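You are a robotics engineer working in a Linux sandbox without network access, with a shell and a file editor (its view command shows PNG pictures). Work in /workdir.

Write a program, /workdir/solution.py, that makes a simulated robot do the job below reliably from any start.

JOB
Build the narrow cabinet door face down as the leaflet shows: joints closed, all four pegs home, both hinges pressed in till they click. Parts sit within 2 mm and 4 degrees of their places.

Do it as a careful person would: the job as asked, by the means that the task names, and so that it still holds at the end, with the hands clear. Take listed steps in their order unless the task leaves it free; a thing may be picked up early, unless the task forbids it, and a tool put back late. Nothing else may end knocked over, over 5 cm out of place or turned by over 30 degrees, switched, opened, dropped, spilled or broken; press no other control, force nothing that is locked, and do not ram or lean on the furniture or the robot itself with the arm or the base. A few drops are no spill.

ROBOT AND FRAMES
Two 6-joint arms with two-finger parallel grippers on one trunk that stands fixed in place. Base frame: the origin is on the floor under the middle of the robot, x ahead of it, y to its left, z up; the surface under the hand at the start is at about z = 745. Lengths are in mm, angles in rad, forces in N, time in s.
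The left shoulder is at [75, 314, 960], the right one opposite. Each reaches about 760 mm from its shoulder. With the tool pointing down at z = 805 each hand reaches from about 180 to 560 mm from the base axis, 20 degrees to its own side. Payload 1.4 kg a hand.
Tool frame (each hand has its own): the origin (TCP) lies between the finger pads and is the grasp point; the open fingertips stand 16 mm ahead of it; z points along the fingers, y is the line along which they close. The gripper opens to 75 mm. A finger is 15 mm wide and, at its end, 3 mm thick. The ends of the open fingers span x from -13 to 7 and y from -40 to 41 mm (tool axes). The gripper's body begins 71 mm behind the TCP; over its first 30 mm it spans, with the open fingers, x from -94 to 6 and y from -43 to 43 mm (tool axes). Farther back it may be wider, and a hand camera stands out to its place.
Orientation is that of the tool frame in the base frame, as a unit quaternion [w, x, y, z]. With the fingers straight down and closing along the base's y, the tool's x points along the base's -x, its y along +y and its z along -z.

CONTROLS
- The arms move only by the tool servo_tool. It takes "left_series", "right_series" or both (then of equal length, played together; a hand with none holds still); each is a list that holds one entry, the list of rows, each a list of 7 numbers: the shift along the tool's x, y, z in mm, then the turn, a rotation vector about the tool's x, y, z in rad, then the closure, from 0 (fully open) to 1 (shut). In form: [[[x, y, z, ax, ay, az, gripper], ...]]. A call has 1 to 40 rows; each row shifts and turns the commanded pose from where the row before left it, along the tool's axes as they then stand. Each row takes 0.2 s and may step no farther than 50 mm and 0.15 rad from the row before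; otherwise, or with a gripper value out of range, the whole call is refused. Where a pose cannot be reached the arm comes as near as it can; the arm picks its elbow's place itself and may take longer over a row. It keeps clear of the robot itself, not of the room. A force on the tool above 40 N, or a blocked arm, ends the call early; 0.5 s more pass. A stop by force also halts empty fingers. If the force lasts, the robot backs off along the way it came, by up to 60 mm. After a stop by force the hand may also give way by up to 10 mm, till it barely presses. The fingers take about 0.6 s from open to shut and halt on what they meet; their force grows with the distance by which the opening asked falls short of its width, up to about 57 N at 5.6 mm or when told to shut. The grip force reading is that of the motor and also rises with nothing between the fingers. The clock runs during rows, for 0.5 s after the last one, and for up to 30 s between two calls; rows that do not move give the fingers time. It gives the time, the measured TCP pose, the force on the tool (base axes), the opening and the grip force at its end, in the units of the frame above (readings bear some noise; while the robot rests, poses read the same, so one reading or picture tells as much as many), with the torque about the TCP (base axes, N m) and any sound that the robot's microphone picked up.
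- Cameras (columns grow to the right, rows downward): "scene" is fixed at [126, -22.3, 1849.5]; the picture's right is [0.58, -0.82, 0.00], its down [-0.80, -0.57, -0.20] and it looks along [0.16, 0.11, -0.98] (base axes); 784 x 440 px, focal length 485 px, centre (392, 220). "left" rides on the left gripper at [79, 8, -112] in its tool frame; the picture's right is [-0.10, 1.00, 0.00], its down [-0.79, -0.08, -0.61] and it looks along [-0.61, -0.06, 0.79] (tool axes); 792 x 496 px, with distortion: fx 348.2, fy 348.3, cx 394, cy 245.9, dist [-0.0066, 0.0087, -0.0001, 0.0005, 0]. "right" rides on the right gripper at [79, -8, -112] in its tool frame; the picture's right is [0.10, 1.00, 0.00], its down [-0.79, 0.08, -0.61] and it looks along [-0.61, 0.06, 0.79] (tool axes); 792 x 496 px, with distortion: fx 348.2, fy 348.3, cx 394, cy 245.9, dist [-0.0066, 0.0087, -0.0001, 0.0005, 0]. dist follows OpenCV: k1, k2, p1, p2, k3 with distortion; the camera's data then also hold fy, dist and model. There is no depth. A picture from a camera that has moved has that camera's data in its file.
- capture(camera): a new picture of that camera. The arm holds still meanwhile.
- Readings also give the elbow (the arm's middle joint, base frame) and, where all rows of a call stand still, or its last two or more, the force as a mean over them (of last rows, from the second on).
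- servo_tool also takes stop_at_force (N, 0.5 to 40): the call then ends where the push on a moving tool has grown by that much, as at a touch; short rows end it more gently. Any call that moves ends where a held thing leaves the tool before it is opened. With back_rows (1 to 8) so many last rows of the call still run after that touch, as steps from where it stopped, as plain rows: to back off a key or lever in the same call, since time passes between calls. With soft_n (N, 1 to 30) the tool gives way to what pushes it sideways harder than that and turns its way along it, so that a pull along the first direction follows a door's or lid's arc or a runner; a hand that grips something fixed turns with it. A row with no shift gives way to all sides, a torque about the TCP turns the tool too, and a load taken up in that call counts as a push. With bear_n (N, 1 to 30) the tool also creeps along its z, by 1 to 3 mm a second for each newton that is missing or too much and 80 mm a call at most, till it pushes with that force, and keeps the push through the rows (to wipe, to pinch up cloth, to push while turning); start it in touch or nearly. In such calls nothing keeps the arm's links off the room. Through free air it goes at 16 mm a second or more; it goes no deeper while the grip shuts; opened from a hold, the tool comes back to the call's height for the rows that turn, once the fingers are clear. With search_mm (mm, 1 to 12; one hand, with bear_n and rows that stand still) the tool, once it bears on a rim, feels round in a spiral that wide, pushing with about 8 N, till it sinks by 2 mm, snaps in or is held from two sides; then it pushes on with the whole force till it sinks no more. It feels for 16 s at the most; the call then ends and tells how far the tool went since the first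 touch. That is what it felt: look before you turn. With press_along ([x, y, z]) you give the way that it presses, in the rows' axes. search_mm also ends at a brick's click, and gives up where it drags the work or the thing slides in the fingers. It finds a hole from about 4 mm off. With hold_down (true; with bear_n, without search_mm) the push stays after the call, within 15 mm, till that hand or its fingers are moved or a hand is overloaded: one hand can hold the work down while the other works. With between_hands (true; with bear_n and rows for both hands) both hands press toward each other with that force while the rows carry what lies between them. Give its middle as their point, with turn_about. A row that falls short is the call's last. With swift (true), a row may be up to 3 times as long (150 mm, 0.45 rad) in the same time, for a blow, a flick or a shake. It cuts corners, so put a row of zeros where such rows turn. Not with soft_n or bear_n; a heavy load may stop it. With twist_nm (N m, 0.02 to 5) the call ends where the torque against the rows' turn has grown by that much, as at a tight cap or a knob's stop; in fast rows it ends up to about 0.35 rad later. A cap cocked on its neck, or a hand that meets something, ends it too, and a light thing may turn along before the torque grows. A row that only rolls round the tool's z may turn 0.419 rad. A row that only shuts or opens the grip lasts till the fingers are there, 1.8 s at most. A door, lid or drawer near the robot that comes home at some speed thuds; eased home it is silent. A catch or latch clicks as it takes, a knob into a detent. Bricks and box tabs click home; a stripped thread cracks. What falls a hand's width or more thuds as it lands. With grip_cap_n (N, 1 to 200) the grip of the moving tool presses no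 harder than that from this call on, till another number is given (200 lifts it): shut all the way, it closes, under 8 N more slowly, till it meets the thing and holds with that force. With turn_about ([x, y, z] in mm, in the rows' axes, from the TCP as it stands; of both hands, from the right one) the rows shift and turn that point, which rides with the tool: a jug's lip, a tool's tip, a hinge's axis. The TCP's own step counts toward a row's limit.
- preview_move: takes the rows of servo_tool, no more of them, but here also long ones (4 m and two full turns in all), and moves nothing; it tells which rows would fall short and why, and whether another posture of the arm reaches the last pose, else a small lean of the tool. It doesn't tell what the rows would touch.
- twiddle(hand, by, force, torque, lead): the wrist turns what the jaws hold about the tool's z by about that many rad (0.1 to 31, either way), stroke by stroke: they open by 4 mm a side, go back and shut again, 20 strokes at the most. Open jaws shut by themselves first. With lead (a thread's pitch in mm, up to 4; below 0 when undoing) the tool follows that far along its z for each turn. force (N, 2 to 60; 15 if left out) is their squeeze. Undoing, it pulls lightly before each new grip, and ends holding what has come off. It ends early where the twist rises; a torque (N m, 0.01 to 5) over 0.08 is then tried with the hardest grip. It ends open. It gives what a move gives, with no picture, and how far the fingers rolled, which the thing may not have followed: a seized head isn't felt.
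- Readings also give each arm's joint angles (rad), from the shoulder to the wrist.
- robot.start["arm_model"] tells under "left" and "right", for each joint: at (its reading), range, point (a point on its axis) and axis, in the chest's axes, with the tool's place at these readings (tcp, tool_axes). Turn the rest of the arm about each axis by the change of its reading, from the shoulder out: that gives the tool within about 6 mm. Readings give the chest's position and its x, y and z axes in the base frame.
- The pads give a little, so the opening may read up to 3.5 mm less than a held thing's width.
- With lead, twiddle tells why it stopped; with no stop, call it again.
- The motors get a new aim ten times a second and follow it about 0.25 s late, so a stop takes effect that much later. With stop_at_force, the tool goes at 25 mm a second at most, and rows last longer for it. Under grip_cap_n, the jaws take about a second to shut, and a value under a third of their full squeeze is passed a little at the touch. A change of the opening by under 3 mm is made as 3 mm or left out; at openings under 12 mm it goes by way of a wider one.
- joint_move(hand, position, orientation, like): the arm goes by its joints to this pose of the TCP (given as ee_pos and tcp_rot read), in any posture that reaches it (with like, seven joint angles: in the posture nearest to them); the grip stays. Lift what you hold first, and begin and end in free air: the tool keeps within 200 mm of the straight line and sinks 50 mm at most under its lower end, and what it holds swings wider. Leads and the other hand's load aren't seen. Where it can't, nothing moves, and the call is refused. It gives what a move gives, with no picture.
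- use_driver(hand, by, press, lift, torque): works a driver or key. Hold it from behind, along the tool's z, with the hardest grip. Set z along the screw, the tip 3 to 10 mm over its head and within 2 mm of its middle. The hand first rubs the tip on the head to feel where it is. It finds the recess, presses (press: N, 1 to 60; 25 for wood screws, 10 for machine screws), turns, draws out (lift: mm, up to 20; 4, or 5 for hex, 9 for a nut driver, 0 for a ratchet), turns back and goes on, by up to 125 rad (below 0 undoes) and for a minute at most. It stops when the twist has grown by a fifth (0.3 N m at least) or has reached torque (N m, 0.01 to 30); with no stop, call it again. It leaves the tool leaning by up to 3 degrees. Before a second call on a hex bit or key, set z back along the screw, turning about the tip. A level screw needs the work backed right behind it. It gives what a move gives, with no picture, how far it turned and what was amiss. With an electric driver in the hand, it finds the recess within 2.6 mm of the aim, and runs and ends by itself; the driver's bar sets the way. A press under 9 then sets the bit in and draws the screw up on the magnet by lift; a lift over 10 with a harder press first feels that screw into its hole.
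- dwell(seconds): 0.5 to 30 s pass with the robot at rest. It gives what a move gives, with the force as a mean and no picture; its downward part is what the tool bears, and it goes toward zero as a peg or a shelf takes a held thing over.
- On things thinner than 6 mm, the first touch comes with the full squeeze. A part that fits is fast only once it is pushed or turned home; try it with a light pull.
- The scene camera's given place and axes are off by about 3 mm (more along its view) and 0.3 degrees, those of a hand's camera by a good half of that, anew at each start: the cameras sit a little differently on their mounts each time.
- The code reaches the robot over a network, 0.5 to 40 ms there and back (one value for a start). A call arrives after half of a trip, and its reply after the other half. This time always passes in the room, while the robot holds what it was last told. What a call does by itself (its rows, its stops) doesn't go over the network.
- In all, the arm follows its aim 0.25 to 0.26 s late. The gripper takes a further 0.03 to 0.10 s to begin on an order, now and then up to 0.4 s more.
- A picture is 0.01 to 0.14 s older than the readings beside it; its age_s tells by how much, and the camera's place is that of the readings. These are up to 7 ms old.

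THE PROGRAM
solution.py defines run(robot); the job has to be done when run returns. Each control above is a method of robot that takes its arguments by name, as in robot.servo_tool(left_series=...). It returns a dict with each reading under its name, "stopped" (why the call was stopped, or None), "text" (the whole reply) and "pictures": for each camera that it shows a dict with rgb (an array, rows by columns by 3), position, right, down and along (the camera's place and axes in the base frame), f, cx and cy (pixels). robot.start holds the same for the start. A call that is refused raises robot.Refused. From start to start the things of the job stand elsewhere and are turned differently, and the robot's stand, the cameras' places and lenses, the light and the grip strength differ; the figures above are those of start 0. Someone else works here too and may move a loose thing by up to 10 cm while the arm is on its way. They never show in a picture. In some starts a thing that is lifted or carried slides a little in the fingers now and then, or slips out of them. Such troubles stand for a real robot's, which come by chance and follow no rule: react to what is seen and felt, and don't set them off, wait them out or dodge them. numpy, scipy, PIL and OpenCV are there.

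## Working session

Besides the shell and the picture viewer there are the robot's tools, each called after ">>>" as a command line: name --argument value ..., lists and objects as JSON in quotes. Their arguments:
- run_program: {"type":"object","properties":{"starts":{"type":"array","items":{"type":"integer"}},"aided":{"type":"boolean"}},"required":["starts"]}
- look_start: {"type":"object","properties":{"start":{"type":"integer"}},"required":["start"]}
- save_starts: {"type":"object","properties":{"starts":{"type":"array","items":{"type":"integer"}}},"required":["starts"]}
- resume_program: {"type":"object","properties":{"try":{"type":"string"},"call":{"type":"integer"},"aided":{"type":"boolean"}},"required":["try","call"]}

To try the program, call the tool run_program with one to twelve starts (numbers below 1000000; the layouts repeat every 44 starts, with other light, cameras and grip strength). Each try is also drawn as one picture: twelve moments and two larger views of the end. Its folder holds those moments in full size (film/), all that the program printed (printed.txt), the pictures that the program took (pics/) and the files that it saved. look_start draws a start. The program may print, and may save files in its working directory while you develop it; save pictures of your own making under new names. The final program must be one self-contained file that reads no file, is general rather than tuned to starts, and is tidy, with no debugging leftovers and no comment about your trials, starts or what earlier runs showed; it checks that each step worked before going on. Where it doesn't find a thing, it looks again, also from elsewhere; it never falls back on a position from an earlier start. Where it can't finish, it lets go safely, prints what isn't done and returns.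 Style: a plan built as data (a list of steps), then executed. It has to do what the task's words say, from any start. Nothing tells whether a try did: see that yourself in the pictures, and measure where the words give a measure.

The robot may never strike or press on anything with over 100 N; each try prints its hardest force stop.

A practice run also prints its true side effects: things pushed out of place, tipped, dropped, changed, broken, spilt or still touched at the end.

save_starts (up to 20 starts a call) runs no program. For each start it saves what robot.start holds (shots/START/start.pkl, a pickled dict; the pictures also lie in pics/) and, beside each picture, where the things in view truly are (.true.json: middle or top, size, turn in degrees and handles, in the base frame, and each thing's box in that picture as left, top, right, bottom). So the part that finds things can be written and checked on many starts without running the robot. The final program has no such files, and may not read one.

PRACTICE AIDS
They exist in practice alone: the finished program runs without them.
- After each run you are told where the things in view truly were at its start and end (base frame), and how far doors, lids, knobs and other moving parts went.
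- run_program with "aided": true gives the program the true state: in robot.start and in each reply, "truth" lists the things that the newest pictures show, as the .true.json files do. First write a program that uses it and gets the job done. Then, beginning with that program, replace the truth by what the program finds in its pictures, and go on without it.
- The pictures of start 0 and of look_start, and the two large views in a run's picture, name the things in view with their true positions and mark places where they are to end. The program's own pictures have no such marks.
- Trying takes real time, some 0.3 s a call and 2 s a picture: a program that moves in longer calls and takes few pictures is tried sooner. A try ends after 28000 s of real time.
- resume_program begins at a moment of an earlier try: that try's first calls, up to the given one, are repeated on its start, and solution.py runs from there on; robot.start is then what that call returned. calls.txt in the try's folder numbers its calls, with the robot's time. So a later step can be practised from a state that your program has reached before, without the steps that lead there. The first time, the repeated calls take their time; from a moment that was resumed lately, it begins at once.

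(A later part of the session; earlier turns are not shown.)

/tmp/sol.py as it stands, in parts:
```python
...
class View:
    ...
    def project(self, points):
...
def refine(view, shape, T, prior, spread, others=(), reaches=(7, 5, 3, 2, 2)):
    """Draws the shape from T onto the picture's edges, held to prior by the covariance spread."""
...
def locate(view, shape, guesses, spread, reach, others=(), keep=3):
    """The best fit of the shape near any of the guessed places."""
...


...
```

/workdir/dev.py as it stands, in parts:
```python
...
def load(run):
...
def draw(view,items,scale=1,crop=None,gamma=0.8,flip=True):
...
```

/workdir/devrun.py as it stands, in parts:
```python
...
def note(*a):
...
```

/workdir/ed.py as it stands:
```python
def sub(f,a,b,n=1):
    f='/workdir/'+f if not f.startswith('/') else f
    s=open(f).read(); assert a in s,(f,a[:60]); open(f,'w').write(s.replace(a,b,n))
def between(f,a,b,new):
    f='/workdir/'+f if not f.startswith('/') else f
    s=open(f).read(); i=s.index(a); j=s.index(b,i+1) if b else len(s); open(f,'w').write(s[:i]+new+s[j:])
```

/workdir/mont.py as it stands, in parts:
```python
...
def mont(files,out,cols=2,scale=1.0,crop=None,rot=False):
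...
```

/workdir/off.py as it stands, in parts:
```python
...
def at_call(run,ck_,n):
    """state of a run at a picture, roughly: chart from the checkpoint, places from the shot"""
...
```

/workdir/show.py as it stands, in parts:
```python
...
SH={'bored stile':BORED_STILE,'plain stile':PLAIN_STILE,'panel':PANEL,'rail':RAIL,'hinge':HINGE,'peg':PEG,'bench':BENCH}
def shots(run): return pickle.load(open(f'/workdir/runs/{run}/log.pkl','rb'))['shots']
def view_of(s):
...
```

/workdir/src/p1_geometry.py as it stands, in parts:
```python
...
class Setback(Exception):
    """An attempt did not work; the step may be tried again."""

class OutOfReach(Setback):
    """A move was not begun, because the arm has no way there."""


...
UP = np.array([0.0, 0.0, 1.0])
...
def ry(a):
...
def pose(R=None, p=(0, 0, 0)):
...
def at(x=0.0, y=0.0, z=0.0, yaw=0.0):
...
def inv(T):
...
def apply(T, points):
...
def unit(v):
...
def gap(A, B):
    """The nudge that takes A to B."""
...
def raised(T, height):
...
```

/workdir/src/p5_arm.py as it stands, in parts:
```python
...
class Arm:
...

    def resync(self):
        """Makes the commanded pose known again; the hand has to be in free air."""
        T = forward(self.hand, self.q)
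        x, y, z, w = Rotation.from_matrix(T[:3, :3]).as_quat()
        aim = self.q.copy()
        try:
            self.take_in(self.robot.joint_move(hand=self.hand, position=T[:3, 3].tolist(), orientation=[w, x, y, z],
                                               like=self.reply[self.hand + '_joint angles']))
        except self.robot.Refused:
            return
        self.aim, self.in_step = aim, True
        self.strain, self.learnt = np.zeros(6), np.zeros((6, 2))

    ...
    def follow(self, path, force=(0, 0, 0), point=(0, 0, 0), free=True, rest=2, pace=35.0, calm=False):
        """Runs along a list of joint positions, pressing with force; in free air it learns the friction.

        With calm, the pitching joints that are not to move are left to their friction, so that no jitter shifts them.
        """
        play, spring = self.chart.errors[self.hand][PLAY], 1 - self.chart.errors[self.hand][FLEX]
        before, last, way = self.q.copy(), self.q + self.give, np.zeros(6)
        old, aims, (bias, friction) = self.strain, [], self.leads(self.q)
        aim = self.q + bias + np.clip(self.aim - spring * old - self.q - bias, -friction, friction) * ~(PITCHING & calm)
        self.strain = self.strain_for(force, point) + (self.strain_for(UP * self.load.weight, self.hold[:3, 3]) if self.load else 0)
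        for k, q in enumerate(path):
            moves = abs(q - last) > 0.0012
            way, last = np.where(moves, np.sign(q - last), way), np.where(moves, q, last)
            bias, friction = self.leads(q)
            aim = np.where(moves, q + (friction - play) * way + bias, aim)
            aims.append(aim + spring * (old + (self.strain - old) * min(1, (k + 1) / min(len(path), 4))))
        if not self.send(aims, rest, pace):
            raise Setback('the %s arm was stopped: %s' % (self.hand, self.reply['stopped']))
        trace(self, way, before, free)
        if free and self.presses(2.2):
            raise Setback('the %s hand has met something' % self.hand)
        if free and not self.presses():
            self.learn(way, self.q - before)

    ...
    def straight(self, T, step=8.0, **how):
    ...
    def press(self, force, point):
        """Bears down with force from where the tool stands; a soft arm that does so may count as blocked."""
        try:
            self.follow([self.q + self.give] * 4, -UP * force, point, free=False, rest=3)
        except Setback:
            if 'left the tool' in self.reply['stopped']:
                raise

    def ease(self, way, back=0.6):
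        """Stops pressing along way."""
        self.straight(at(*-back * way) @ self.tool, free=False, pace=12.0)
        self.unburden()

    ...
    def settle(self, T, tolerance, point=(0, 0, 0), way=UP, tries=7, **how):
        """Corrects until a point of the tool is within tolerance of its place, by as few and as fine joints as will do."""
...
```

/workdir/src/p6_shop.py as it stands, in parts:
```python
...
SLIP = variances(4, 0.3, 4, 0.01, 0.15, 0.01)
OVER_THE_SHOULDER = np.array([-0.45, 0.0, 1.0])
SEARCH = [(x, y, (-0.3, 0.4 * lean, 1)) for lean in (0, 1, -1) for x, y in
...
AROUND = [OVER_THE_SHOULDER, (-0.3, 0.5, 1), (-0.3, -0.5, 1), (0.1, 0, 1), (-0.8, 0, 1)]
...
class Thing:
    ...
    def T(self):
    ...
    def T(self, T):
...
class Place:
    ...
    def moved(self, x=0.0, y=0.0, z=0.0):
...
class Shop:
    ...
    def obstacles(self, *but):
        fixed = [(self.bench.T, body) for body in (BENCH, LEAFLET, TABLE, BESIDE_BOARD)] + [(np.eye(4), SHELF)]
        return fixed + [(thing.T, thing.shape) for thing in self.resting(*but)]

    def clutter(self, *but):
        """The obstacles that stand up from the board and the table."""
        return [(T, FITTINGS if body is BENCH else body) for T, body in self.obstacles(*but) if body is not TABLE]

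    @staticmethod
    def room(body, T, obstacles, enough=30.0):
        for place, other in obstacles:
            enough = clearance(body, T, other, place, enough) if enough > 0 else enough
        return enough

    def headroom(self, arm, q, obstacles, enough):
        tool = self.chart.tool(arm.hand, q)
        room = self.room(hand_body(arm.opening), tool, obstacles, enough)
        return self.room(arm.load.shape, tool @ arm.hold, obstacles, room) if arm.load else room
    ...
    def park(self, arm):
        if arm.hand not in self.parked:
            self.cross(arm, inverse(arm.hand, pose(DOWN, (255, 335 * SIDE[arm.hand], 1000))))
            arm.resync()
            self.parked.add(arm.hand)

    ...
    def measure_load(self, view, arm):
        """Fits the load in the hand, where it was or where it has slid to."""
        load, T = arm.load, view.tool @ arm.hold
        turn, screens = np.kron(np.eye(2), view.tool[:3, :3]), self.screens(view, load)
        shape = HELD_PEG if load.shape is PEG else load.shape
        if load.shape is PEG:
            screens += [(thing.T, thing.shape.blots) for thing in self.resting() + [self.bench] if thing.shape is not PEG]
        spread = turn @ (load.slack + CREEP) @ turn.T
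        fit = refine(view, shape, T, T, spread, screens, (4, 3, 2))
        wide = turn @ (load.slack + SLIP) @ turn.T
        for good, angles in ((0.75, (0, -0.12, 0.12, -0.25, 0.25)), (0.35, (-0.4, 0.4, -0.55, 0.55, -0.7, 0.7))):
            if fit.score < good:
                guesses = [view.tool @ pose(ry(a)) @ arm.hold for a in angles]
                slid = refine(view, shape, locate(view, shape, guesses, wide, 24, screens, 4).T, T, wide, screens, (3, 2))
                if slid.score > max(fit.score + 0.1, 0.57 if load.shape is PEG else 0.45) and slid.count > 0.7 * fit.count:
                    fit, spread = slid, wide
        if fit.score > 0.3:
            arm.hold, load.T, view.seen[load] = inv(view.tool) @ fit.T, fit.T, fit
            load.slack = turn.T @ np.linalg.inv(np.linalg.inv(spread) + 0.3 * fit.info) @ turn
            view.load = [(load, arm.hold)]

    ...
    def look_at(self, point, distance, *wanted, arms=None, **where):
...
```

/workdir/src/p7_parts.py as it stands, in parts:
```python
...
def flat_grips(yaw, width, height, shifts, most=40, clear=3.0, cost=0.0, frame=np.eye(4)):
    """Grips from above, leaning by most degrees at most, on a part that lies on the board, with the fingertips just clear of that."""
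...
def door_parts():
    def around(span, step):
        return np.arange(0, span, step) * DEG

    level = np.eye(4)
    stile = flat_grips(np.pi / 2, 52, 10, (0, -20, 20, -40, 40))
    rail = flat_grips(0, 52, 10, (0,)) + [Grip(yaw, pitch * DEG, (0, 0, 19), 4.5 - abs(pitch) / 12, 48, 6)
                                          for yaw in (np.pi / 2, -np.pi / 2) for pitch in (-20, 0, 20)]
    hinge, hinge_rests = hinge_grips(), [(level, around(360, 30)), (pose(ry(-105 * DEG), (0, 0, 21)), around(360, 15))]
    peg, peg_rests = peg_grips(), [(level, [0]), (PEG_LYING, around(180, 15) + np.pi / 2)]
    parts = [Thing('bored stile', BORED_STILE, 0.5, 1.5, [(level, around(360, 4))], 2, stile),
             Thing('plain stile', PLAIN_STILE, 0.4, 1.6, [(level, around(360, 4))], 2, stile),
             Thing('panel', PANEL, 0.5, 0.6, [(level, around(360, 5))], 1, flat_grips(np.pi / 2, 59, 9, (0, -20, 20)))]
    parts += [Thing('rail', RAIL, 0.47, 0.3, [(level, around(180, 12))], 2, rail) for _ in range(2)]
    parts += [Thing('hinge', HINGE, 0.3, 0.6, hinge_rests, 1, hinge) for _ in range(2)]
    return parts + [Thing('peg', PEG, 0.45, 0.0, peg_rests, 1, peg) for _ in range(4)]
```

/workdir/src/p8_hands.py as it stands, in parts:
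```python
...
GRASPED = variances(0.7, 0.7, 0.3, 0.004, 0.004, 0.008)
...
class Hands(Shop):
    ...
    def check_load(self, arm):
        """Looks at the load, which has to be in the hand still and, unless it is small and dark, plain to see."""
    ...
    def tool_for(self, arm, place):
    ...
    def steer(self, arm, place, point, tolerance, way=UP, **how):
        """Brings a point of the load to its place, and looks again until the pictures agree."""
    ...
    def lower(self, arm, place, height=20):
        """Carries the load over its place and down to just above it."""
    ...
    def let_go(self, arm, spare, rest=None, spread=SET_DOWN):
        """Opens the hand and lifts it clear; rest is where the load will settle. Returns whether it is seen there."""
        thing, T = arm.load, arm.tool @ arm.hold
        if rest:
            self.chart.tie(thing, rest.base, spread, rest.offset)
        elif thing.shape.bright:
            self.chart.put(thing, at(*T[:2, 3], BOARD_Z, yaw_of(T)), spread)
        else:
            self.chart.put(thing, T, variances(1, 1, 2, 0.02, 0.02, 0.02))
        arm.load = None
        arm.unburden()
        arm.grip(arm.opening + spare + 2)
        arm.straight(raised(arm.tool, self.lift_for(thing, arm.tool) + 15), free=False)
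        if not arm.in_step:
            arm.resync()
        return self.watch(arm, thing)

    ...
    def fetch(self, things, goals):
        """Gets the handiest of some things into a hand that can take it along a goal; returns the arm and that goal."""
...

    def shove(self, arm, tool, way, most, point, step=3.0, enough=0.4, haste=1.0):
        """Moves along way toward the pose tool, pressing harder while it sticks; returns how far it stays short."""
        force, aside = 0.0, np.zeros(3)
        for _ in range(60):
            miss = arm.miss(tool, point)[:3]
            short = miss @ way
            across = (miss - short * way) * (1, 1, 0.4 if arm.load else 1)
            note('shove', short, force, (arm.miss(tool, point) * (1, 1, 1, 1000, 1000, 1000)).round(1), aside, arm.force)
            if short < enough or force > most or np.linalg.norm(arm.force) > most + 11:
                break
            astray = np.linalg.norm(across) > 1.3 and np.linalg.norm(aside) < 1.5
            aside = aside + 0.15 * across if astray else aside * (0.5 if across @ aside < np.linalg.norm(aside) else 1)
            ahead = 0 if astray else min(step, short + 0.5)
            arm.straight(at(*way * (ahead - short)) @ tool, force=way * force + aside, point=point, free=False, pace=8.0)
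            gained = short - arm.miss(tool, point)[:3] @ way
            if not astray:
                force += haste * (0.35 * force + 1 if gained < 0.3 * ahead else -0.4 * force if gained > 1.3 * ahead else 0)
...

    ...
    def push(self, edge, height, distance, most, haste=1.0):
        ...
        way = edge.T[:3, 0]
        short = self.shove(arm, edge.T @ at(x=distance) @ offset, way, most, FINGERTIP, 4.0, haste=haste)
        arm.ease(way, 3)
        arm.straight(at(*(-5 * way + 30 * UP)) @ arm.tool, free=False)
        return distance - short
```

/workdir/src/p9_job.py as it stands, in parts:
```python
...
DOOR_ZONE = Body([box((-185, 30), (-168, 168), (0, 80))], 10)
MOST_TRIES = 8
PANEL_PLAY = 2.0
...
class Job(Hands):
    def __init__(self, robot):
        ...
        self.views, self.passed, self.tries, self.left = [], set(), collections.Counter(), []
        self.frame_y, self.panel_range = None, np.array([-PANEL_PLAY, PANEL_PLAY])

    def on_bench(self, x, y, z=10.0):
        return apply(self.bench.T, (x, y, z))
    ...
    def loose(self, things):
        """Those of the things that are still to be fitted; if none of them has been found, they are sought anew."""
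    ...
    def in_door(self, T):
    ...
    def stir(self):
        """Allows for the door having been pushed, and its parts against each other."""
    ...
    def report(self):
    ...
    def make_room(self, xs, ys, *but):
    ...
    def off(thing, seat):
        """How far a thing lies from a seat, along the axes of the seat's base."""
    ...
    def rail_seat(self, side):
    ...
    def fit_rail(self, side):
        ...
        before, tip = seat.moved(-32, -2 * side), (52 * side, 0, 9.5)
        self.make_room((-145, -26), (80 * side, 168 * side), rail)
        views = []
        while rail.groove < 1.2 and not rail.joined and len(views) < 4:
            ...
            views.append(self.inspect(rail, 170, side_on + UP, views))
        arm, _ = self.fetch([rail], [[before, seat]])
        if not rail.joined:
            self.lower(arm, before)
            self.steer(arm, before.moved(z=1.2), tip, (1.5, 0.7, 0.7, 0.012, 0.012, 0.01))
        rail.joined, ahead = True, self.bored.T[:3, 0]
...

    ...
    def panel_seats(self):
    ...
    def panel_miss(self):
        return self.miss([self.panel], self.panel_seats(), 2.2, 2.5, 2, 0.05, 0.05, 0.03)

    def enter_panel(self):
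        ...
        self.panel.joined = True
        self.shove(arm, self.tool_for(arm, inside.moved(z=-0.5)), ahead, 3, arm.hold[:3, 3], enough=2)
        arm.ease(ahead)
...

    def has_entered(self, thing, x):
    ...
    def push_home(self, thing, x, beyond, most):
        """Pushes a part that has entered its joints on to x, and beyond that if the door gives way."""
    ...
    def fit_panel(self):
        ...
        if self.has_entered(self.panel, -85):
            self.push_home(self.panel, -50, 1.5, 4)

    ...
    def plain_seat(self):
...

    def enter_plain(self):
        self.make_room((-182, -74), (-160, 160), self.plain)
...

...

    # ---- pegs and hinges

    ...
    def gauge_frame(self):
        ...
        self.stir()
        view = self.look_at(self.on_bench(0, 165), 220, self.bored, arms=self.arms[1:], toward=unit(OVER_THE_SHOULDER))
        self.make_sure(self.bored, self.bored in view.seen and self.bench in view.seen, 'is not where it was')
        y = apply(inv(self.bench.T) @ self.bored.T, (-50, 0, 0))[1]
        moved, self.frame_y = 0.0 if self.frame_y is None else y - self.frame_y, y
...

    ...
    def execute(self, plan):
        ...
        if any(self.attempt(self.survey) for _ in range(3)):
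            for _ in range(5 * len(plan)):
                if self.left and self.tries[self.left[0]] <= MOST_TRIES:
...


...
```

View /workdir/v/a.png

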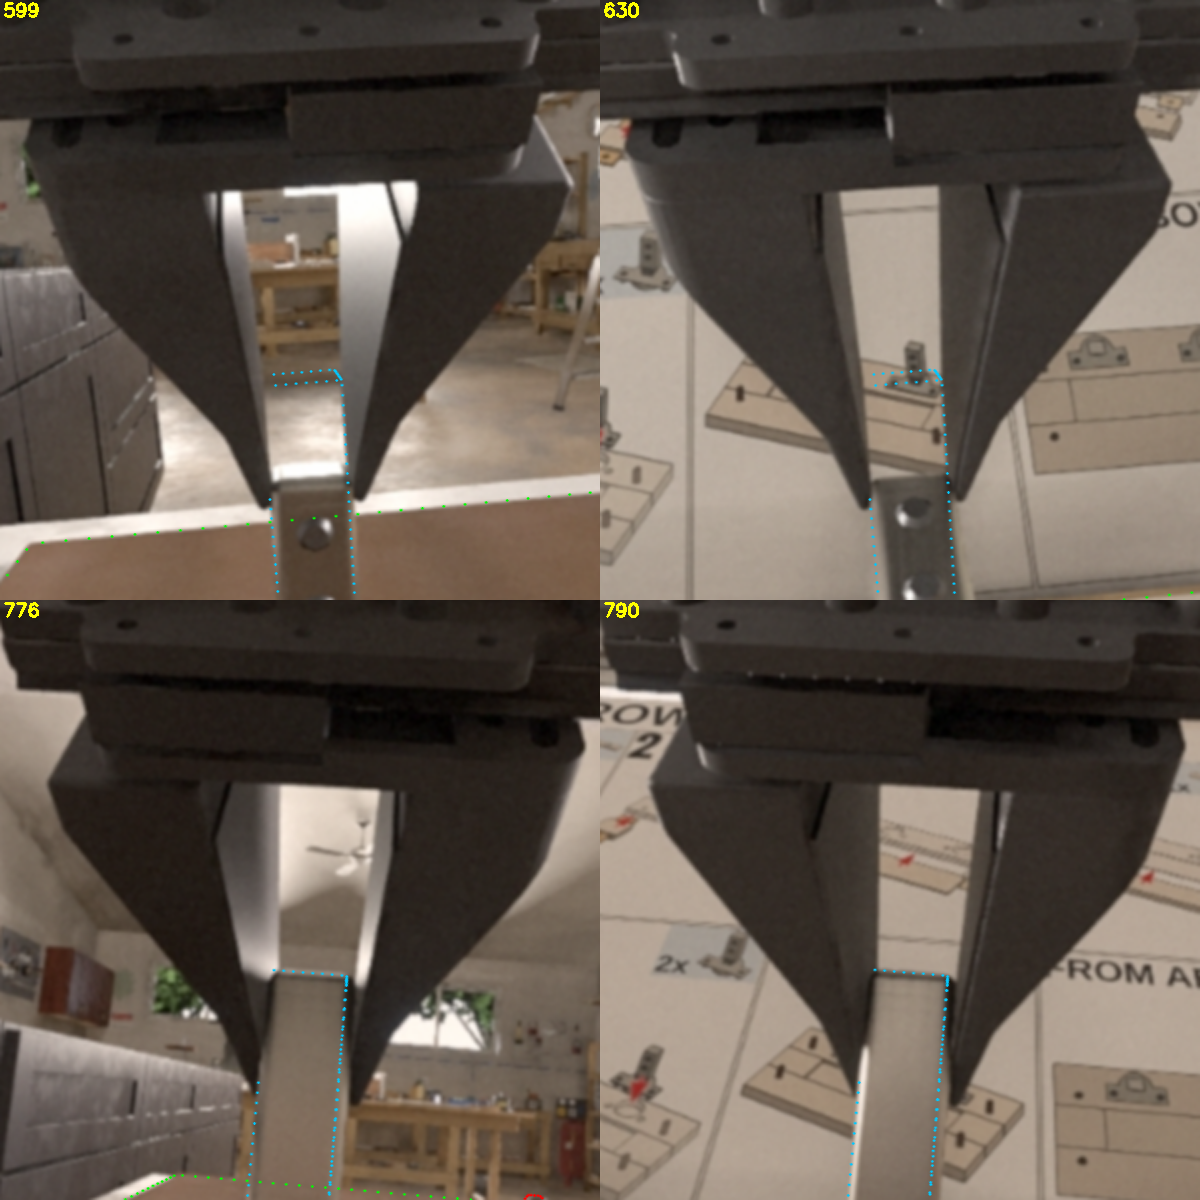

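```bash
cd /workdir; cp -r src old/src_037; grep -n "class Setback" -A8 src/p1_geometry.py; python3 - <<'EOF'
from ed import sub,between
# --- blocked arms
sub('src/p1_geometry.py','class OutOfReach(Setback):','class Blocked(Setback):\n    pass\n\n\nclass OutOfReach(Setback):')
sub('src/p5_arm.py',"""            raise Setback('the %s arm was stopped: %s' % (self.hand, self.reply['stopped']))
""","""            kind = Setback if 'left the tool' in self.reply['stopped'] else Blocked
            raise kind('the %s arm was stopped: %s' % (self.hand, self.reply['stopped']))
""")
between('src/p5_arm.py',"""        try:
            self.follow([self.q + self.give] * 4""","    def ease(","""        with contextlib.suppress(Blocked):
            self.follow([self.q + self.give] * 4, -UP * force, point, free=False, rest=3)

""")
# --- shove
between('src/p8_hands.py',"    def shove(","    @staticmethod\n    def push_postures",'''    def shove(self, arm, tool, way, most, point, step=3.0, enough=0.4, haste=1.0, play=1.3):
        """Moves along way toward the pose tool, pressing harder while it sticks; returns how far it stays short.

        Where it strays by more than play it first goes back into line, and presses sideways if that did not help.
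        """
        force, aside, strayed, waits = 0.0, np.zeros(3), np.zeros(3), 0
        with contextlib.suppress(Blocked):
            for _ in range(60):
                miss = arm.miss(tool, point)[:3]
                short = miss @ way
                across = (miss - short * way) * (1, 1, 0.4 if arm.load else 1)
                note('shove', short, force, (arm.miss(tool, point) * (1, 1, 1, 1000, 1000, 1000)).round(1), aside, arm.force)
                if short < enough or force > most or np.linalg.norm(arm.force) > most + 11:
                    break
                astray = np.linalg.norm(across) > play * (1 + 0.2 * waits) and np.linalg.norm(aside) < 1.5
                if astray and across @ strayed > 0.5 * strayed @ strayed:
                    aside = aside + 0.15 * across
                elif across @ aside < np.linalg.norm(aside):
                    aside = aside * 0.5 * (across @ aside > 0)
                strayed, waits = across * astray, (waits + 1) * astray
                ahead = 0 if astray else min(step, short + 0.5)
                arm.straight(at(*way * (ahead - short)) @ tool, force=way * force + aside, point=point, free=False, pace=8.0)
                gained = short - arm.miss(tool, point)[:3] @ way
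                if not astray:
                    force += haste * (0.35 * force + 1 if gained < 0.3 * ahead else -0.4 * force if gained > 1.3 * ahead else 0)
        return arm.miss(tool, point)[:3] @ way

''')
sub('src/p8_hands.py',"""FINGERTIP, 4.0, haste=haste)
        arm.ease(way, 3)
        arm.straight(at(*(-5 * way + 30 * UP)) @ arm.tool, free=False)
""","""FINGERTIP, 4.0, haste=haste, play=2.2)
        arm.ease(way, 3)
        arm.straight(at(*(-5 * way + 30 * UP)) @ arm.tool, free=False)
        arm.resync()
""")
sub('src/p8_hands.py',"""        if not arm.in_step:
            arm.resync()
        return self.watch""","""        arm.resync()
        return self.watch""")
sub('src/p8_hands.py',"""            if not arm.in_step:
                arm.resync()
""","""            arm.resync()
""")
sub('src/p5_arm.py','''    def resync(self):
        """Makes the commanded pose known again; the hand has to be in free air."""
''','''    def resync(self, anyway=False):
        """Makes the commanded pose known again after a stop; the hand has to be in free air."""
        if self.in_step and not anyway:
            return
''')
sub('src/p6_shop.py',"            arm.resync()\n","            arm.resync(anyway=True)\n")
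# --- panel
sub('src/p9_job.py',"2.2, 2.5, 2, 0.05, 0.05, 0.03)","2.2, 6, 2, 0.05, 0.05, 0.03)")
sub('src/p9_job.py',"self.push_home(self.panel, -50, 1.5, 4)","self.push_home(self.panel, -50, 0.3, 4)")
sub('src/p9_job.py',"ahead, 3, arm.hold[:3, 3], enough=2)","ahead, 3, arm.hold[:3, 3], enough=2, play=2.2)")
# --- rails
sub('src/p7_parts.py',"""    hinge, hinge_rests =""","""    rail += flat_grips(0, 34, 9.5, (-41, 41), 30, cost=8)
    hinge, hinge_rests =""")
sub('src/p9_job.py',"""        self.make_room((-145, -26), (80 * side, 168 * side), rail)
""","""        if not rail.joined:
            self.make_room((-145, -26), (80 * side, 168 * side), rail)
""")
sub('src/p9_job.py',"self.fetch([rail], [[before, seat]])","self.fetch([rail], [[seat] if rail.joined else [before, seat]])")
between('src/p9_job.py',"    def enter_plain(","    # ---- pegs and hinges",'''    def tips(self):
        """The y of the rails' free tenons, the right one first."""
        return np.sort([apply(T, (-52 * np.sign(T[0, 0]), 0, 0))[1] for T in (self.in_door(rail.T) for rail in self.rails)])

    def enter_plain(self):
        """Sets the plain stile on both tenons, or else leaves it loose in front of them."""
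        self.make_room((-182, -74), (-160, 160), self.plain)
        goal = [self.plain_seat().moved(x) for x in (-32, -22)]
        arm, _ = self.fetch([self.plain] if self.plain.joined else self.loose([self.plain]), [goal])
        if self.plain.joined:
            arm.straight(self.tool_for(arm, goal[0].moved(z=0.5)), 4.0, free=False, pace=6.0)
        else:
            self.lower(arm, goal[0])
        note('tips', self.tips())
        before, inside = (place.moved(y=self.tips().mean()) for place in goal)
        self.steer(arm, before.moved(z=1.2), (0, 0, 9), (1.5, 0.4, 0.7, 0.005, 0.012, 0.005))
        ahead = self.bored.T[:3, 0]
        self.plain.joined = True
        for aside in (0, 1, -1, 2, -2):
            arm.settle(self.tool_for(arm, before.moved(2, aside, 0.3)), (1.5, 0.4, 0.8, 0.006, 0.015, 0.006), arm.hold[:3, 3], free=False)
            self.shove(arm, self.tool_for(arm, inside.moved(6, aside, -0.3)), ahead, 4, arm.hold[:3, 3], enough=1)
            arm.ease(ahead)
            self.stir()
            self.check_load(arm)
            self.report()
            if self.has_entered(self.plain, -120):
                break
        else:
            arm.straight(self.tool_for(arm, before.moved(-10, 0, 0.3)), 4.0, free=False, pace=6.0)
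            self.plain.joined = False
        self.let_go(arm, 5)
        self.report()

    def fit_plain(self):
        if not self.has_entered(self.plain, -120):
            right, left = self.tips()
            if abs(left - right - 248) > 1.7 and not self.plain.joined and self.tries[self.left[0]] % 3:
                self.fit_rail(1 if abs(left - 124) > abs(right + 124) else -1)
            self.enter_plain()
        if self.has_entered(self.plain, -122.5):
            for thing in self.rails + [self.panel]:
                seats = self.panel_seats() if thing is self.panel else [self.rail_seat(side) for side in (1, -1)]
                thing.seat = min(seats, key=lambda seat: np.linalg.norm(self.off(thing, seat)))
            self.push_home(self.plain, -100, 8, 12)

''')
# --- gauge
between('src/p9_job.py',"        view = self.look_at(self.on_bench(0, 165)","        y = apply(inv(self.bench.T) @ self.bored.T",'''        view = self.look_at(self.on_bench(-20, 195), 230, self.bored, arms=self.arms[1:], toward=unit(np.array(self.stands[0])))
        if self.bored not in view.seen or self.bench not in view.seen:
            self.stands.rotate(-1)
            self.frame_y, self.panel_range = None, np.array([-PANEL_PLAY, PANEL_PLAY])
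            raise Setback('the door is not to be seen against the bench')
''')
sub('src/p9_job.py',"self.frame_y, self.panel_range = None, np.array([-PANEL_PLAY, PANEL_PLAY])\n\n    def on_bench","self.stands, self.frame_y, self.panel_range = collections.deque(AROUND), None, np.array([-PANEL_PLAY, PANEL_PLAY])\n\n    def on_bench")
sub('src/p9_job.py',"MOST_TRIES = 8","MOST_TRIES = 12")
sub('src/p9_job.py',"range(5 * len(plan))","range(6 * len(plan))")
EOF
grep -n "fit_plain\|tips\|door " runs/037_start{10,34,9,38}/notes.txt | cut -c1-250 | grep -A3 tips | head -30
```

```text
17:class Setback(Exception):
18-    """An attempt did not work; the step may be tried again."""
19-
20-
21-class OutOfReach(Setback):
22-    """A move was not begun, because the arm has no way there."""
23-
24-
25-# ---------------------------------------------------------------- poses
runs/037_start34/notes.txt:118:[253] tips [array([-101.81,  123.89,   -0.03]), array([-102.46, -122.72,   -0.02])]
runs/037_start34/notes.txt:126:[267] door pla [-116.1    0.7    1.2] 179.6; pan [-48.7  -0.5   0. ] 179.7; rai [-49.8 124.   -0. ] 0.0; rai [ -50.5 -122.9    0. ] 179.7; stile [ 5.4 -2.9  0. ]
runs/037_start34/notes.txt:127:[270] door pla [-115.6    0.8    0. ] 179.6; pan [-48.8  -0.2   0. ] 179.7; rai [-49.9 124.   -0. ] 0.0; rai [ -50.5 -122.9    0. ] 179.7; stile [ 5.2 -3.   0. ]
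runs/037_start34/notes.txt:149:[298] door pla [-100.     0.1    0. ] 180.0; stile [ 5.8 -2.5  0. ]
--
runs/037_start9/notes.txt:100:[228] tips [array([-102.06,  124.74,   -0.03]), array([-102.35, -123.21,    0.15])]
runs/037_start9/notes.txt:105:[243] door pla [-115.    -1.1    2. ] 179.9; pan [-48.5  -0.9  -0. ] -180.0; rai [-50.1 124.7  -0. ] 0.1; rai [ -50.3 -123.7    0.1] 179.5; stile [ 6.4 -0.5  0.1]
runs/037_start9/notes.txt:106:[246] door pla [-115.    -1.2    0.1] 179.7; pan [-48.6  -1.   -0. ] 179.9; rai [-50.1 124.7  -0. ] 0.0; rai [ -50.4 -123.7    0.1] 179.5; stile [ 6.2 -0.6  0.1]
runs/037_start9/notes.txt:141:[287] door pla [-100.    -1.4    0. ] 180.0; stile [ 6.3 -0.4  0.1]
--
runs/037_start38/notes.txt:133:[279] tips [array([-102.21,  122.93,    0.02]), array([-102.37, -122.56,   -0.01])]
runs/037_start38/notes.txt:142:[296] door pla [-116.5    1.2    1.4] -179.9; pan [-50.3  -0.1   0. ] -0.4; rai [-50.3 123.4   0. ] 0.4; rai [ -50.5 -123.    -0. ] 179.4; stile [ 7.  -1.5  0. ]
runs/037_start38/notes.txt:143:[299] door pla [-115.9    2.5    0. ] -179.8; pan [-50.3  -0.1   0. ] -0.4; rai [-50.3 123.4   0. ] 0.4; rai [ -50.5 -123.    -0. ] 179.4; stile [ 6.8 -1.4  0. ]
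```

```bash
cd /workdir; python3 - <<'EOF'
from ed import sub,between
sub('src/p1_geometry.py','class Blocked(Setback):\n    pass\n','class Blocked(Setback):\n    """A move was stopped by what the hand has met."""\n')
sub('src/p9_job.py',"""            if abs(left - right - 248) > 1.7 and not self.plain.joined and self.tries[self.left[0]] % 3:
""","""            if abs(left - right - 248) > (9, 3.2, 1.5)[self.tries[self.left[0]] % 3] and not self.plain.joined:
""")
between('src/p6_shop.py',"        wide = turn @ (load.slack + SLIP)","        if fit.score > 0.3:\n            arm.hold",'''        pivot = view.tool @ at(z=8)
        for good, scale, sinks, angles in SLIDES:
            if fit.score < good:
                wide = turn @ (load.slack + scale * SLIP) @ turn.T
                guesses = [pivot @ pose(ry(a)) @ inv(pivot) @ raised(T, -sink) for sink in sinks for a in angles]
                slid = refine(view, shape, locate(view, shape, guesses, wide, 24, screens, 2 + 2 * len(sinks)).T, T, wide, screens, (3, 2))
                if slid.score > max(fit.score + 0.1, 0.57 if load.shape is PEG else 0.42) and slid.count > 0.6 * fit.count:
                    fit, spread = slid, wide
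''')
sub('src/p6_shop.py',"OVER_THE_SHOULDER =","SLIDES = ((0.75, 1, (0,), (0, -0.12, 0.12, -0.25, 0.25)), (0.35, 6, (0, 10, 20), np.linspace(-0.75, 0.75, 11)))\nOVER_THE_SHOULDER =")
EOF
cat > t_slid.py <<'EOF'
import sys,time
from off import *
from show import view_of,SH
from dev import draw,mont
run,ck_=sys.argv[1:3]; ims=[]
for n in map(int,sys.argv[3:]):
    J,s=at_call(run,ck_,n); v=view_of(s); a=J.arms[s['arm']=='left']
    a.load.slack=4*GRASPED; h=a.hold.copy(); v.load=[(a.load,a.hold)]
    t=time.time(); J.measure_load(v,a)
    print(n,v.seen.get(a.load) and round(v.seen[a.load].score,2),(gap(h,a.hold)*(1,1,1,57,57,57)).round(1),round(time.time()-t,1))
    ims.append(draw(v,[(a.load.shape,a.load.T,(0,255,0))],1.5,[230,200,570,496]))
mont(ims,'/workdir/v/a.png',3)
EOF
python3 t_slid.py 037_start29 s9 599 601 606 630 776 781
```

```text
599 0.65 [12.7  0.2 14.7  0.1  0.   0.1] 0.5
601 0.6 [ 14.   -1.   20.9  -0.2 -10.2   0.7] 0.6
606 None [0. 0. 0. 0. 0. 0.] 0.8
630 None [0. 0. 0. 0. 0. 0.] 0.5
776 0.44 [-38.2  -1.4  25.7  -1.  -51.6   0.6] 0.6
781 None [0. 0. 0. 0. 0. 0.] 0.5
```

View /workdir/v/a.png

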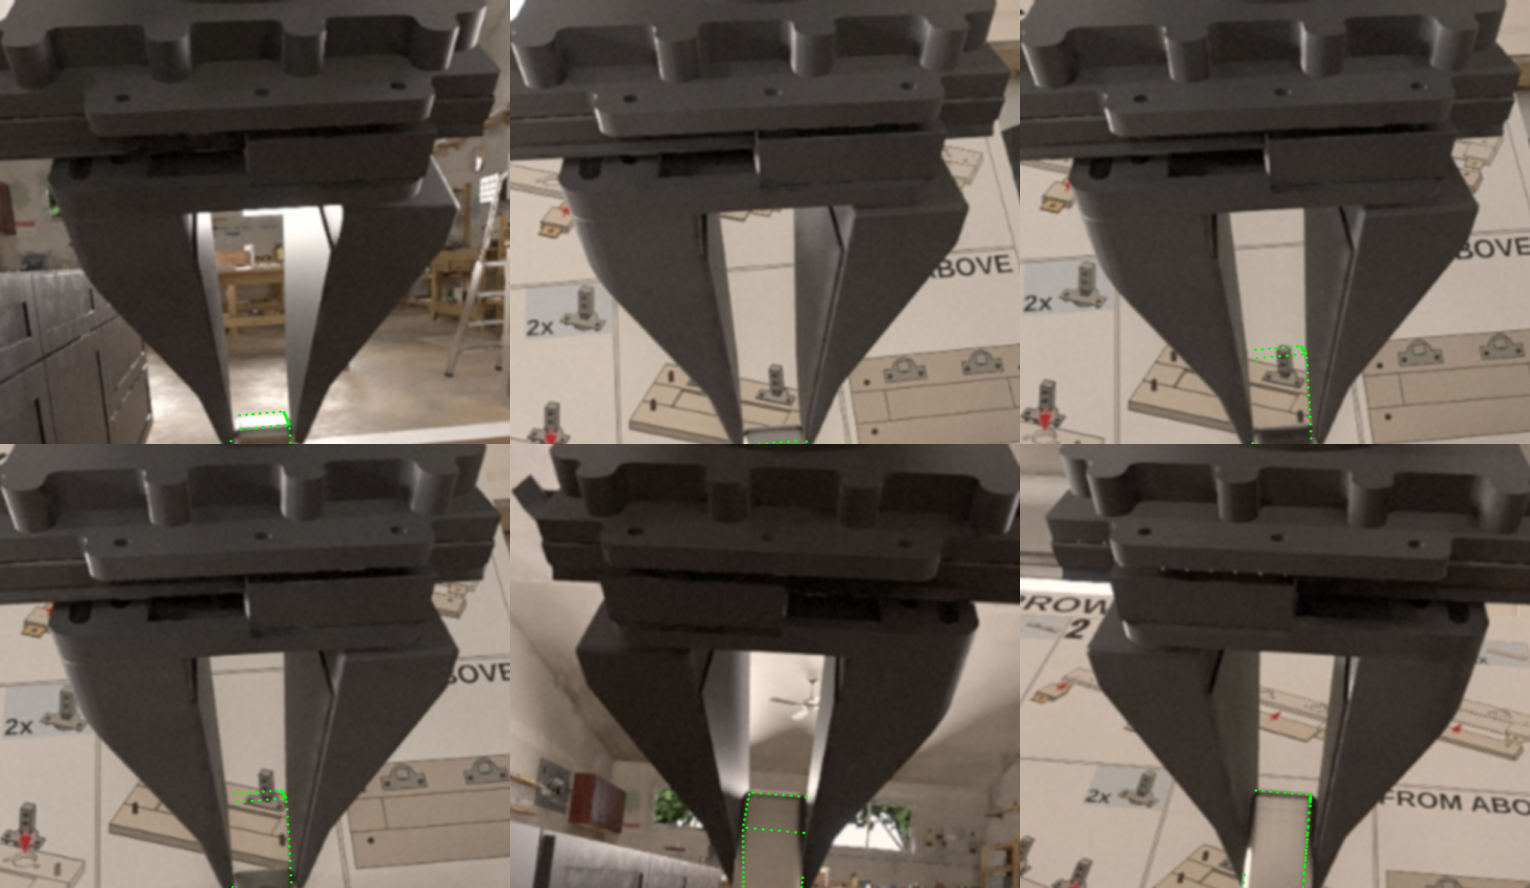

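```bash
cd /workdir; python3 - <<'EOF'
from ed import sub
sub('src/p6_shop.py',"0.57 if load.shape is PEG else 0.42) and slid.count > 0.6 * fit.count","0.57 if load.shape is PEG else 0.44 + 0.01 * scale) and slid.count > 0.6 * fit.count")
sub('t_slid.py',"1.5,[230,200,570,496]","1.5,[230,300,570,v.grey.shape[0]]")
EOF
python3 t_slid.py 037_start29 s9 599 601 606 776 781 790; python3 -c "
from show import *
for r in (29,9,38,10,23,34,14,6):
    s=shots('037_start%d'%r)[3]; print(r,view_of(s).grey.shape,view_of(s).focal,view_of(s).centre)"
```

```text
599 0.65 [12.7  0.2 14.7  0.1  0.   0.1] 0.5
601 0.6 [ 14.   -1.   20.9  -0.2 -10.2   0.7] 0.6
606 None [0. 0. 0. 0. 0. 0.] 0.5
776 None [0. 0. 0. 0. 0. 0.] 0.6
781 None [0. 0. 0. 0. 0. 0.] 0.6
790 0.31 [-0.  -0.1  0.   0.  -0.   0. ] 0.5
29 (496, 792) [348.2 348.3] [394.  245.9]
9 (496, 792) [348.2 348.3] [394.  245.9]
38 (496, 792) [348.2 348.3] [394.  245.9]
10 (496, 792) [348.2 348.3] [394.  245.9]
23 (496, 792) [348.2 348.3] [394.  245.9]
34 (496, 792) [348.2 348.3] [394.  245.9]
14 (496, 792) [348.2 348.3] [394.  245.9]
6 (496, 792) [348.2 348.3] [394.  245.9]
```

View /workdir/v/a.png

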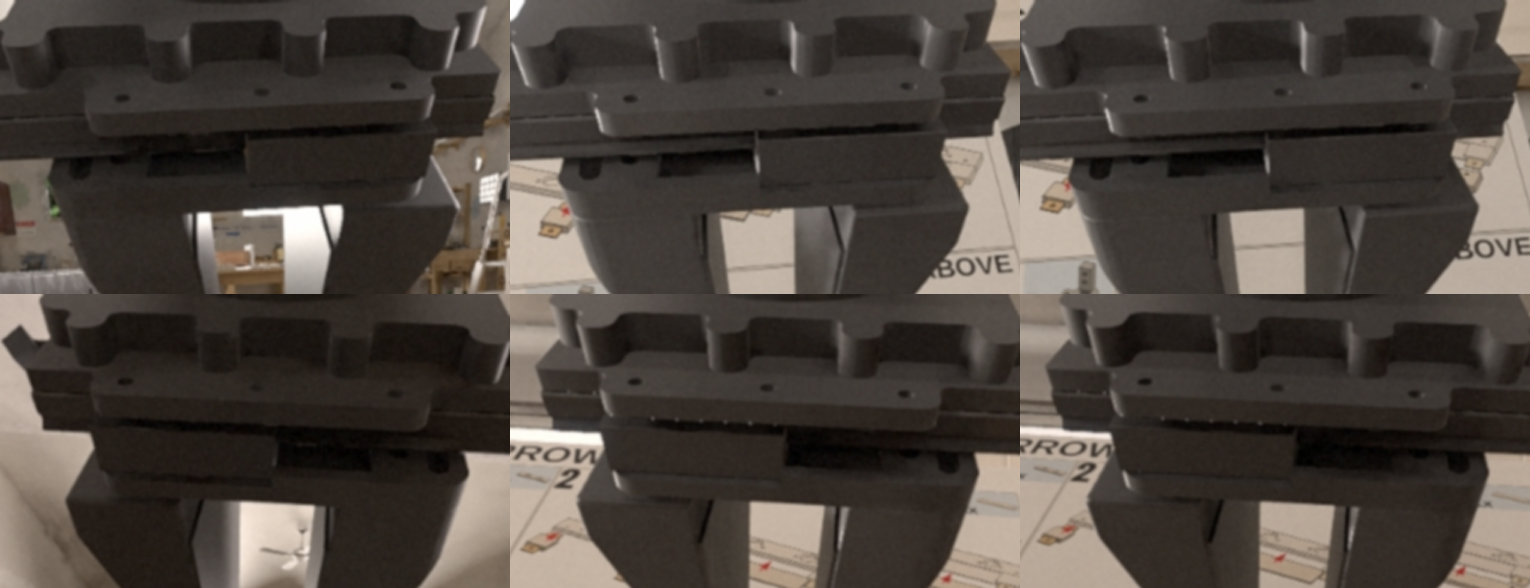

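```bash
cd /workdir; grep -n "def draw" -A16 dev.py
```

```text
19:def draw(view,items,scale=1,crop=None,gamma=0.8,flip=True):
20-    im=(255*(np.clip(view.colour[:,:,::-1],0,255)/255.)**gamma).astype(np.uint8)
21-    x0=y0=0
22-    if crop is not None:
23-        x0,y0,x1,y1=[int(c) for c in crop]; im=cv2.copyMakeBorder(im,300,300,300,300,0)[y0+300:y1+300,x0+300:x1+300]
24-    im=cv2.resize(im,None,fx=scale,fy=scale,interpolation=cv2.INTER_CUBIC)
25-    for shape,T,col in items:
26-        idx,uv,n,sg,_=contour(view,shape,T)
27-        for u in (uv-(x0,y0)+0.5)*scale-0.5: cv2.circle(im,(int(u[0]*16),int(u[1]*16)),12,col,-1,cv2.LINE_AA,4)
28-    return im[::-1,::-1].copy() if flip else im
```

```bash
cd /workdir; sed -i 's/1.5,\[230,300,570,v.grey.shape\[0\]\]/1.8,[250,20,540,290]/' t_slid.py; python3 t_slid.py 037_start29 s9 599 601 606 776 781 790 >/dev/null
```

```text
(no output)
```

View /workdir/v/a.png

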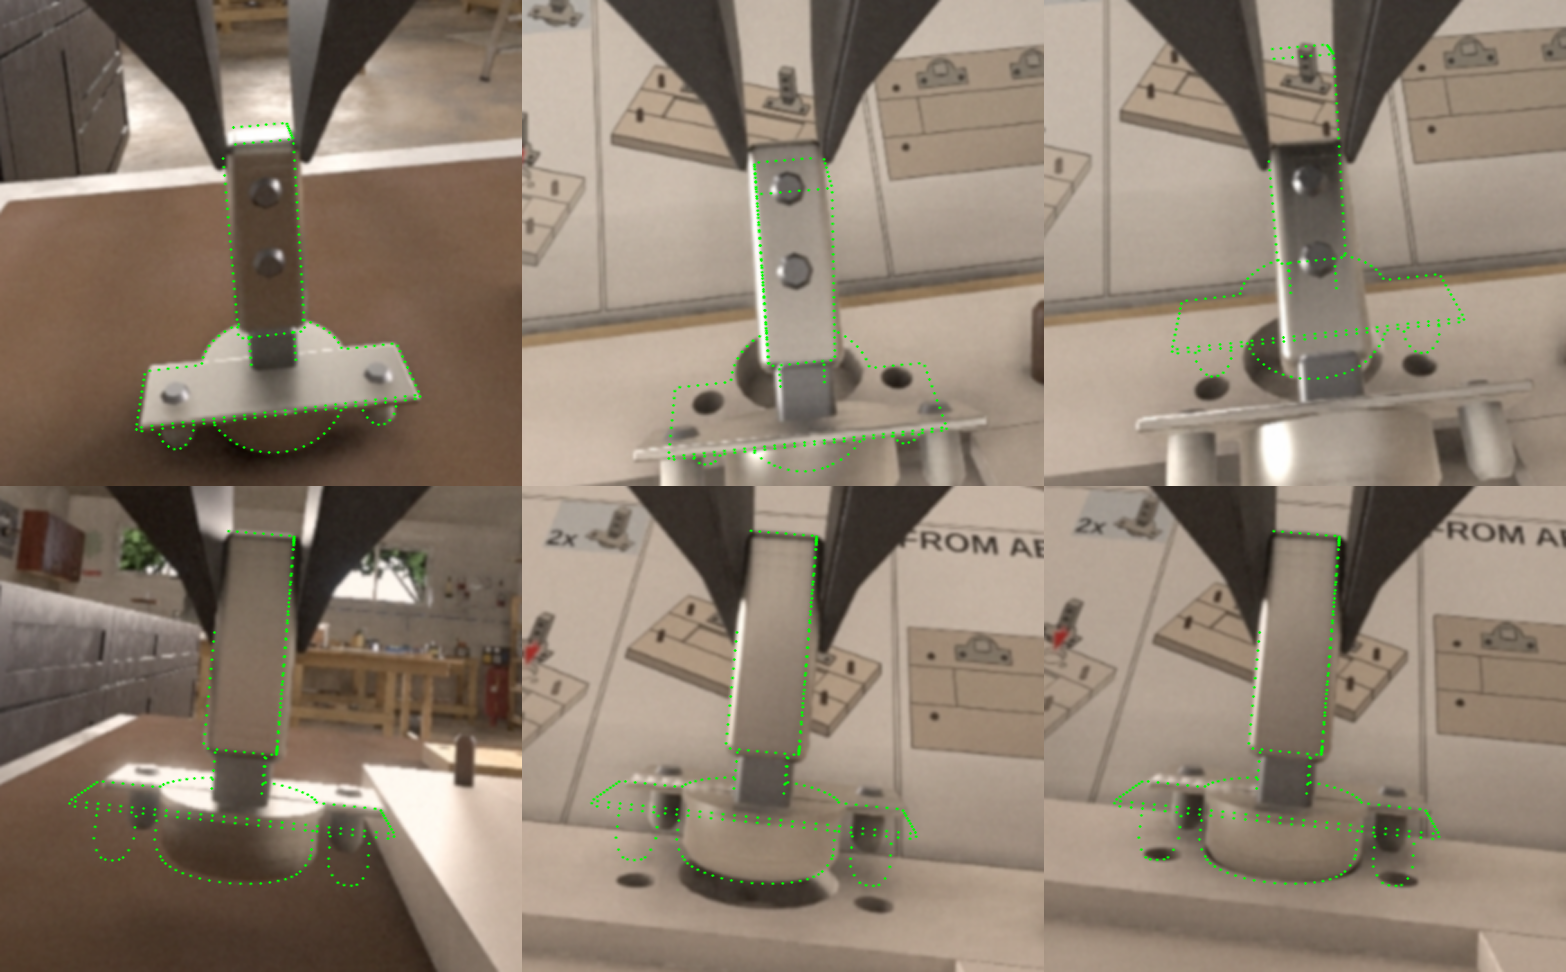

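```bash
cd /workdir; python3 show.py 037_start29 -l 680 770; cat > t_zoom.py <<'EOF'
"""t_zoom.py run name n...: crops around the things of that name"""
import sys
from show import *
run,name=sys.argv[1:3]; S=shots(run); ims=[]
for n in map(int,sys.argv[3:]):
    s=min(S,key=lambda s:abs(s['n']-n)); v=view_of(s)
    c=[(np.linalg.norm(v.project(apply(T,SH[nm].middle))-(394,200)),T,sc) for nm,T,sc,h in s['things'] if nm==name]
    _,T,sc=min(c,key=lambda c:c[0]); p=v.project(apply(T,SH[name].middle)); r=int(350*1.5*SH[name].radius/np.linalg.norm(apply(T,SH[name].middle)-v.eye))
    r=min(r,200); im=draw(v,[(SH[name],T,(0,255,0) if sc else (0,0,255))],190/r,[p[0]-r,p[1]-r,p[0]+r,p[1]+r]); im=cv2.resize(im,(380,380))
    cv2.putText(im,'%d %.2f'%(s['n'],sc or 0),(3,16),0,0.6,(0,255,255),2); ims.append(im)
mont(ims,'/workdir/v/a.png',4)
EOF
python3 t_zoom.py 037_start29 hinge 676 692 702 711 735 747 755 765
```

```text
681 l bor:0.89 pla:0.89 ben:0.94
684 l bor:0.81 pla:0.95 hin:0.53 ben:0.82
686 l bor:0.90 pla:0.97 hin:0.34 ben:0.82
690 r bor:0.88 pla:0.93 ben:0.71
692 r pla:0.98 hin:0.63
698 l bor:0.88 pla:0.91 ben:0.95
702 l bor:0.78 pla:0.93 hin:0.44 ben:0.65
704 l bor:0.76 pla:0.81 hin:0.39
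706 l pla:0.91 hin:0.43
711 l pla:0.89 hin:0.34
713 l pla:0.92 *hin:0.33
715 l pla:0.97 *hin:0.46
729 r pla:0.82 ben:0.87
735 l bor:0.88 pla:0.96 hin:0.36 ben:0.79
737 l pla:0.94 hin:0.43 ben:0.87
741 r pla:0.79 ben:0.85
747 l bor:0.94 pla:0.97 hin:0.53 ben:0.77
750 l bor:0.87 pla:0.99 hin:0.50
752 l pla:0.90 hin:0.50
755 l pla:0.91 hin:0.50
757 l pla:0.97 *hin:0.51
759 l pla:0.77 *hin:0.58 ben:0.95
765 l bor:0.91 pla:0.84 hin:0.34 ben:0.95
769 r pla:0.84 hin:0.47 ben:0.82
```

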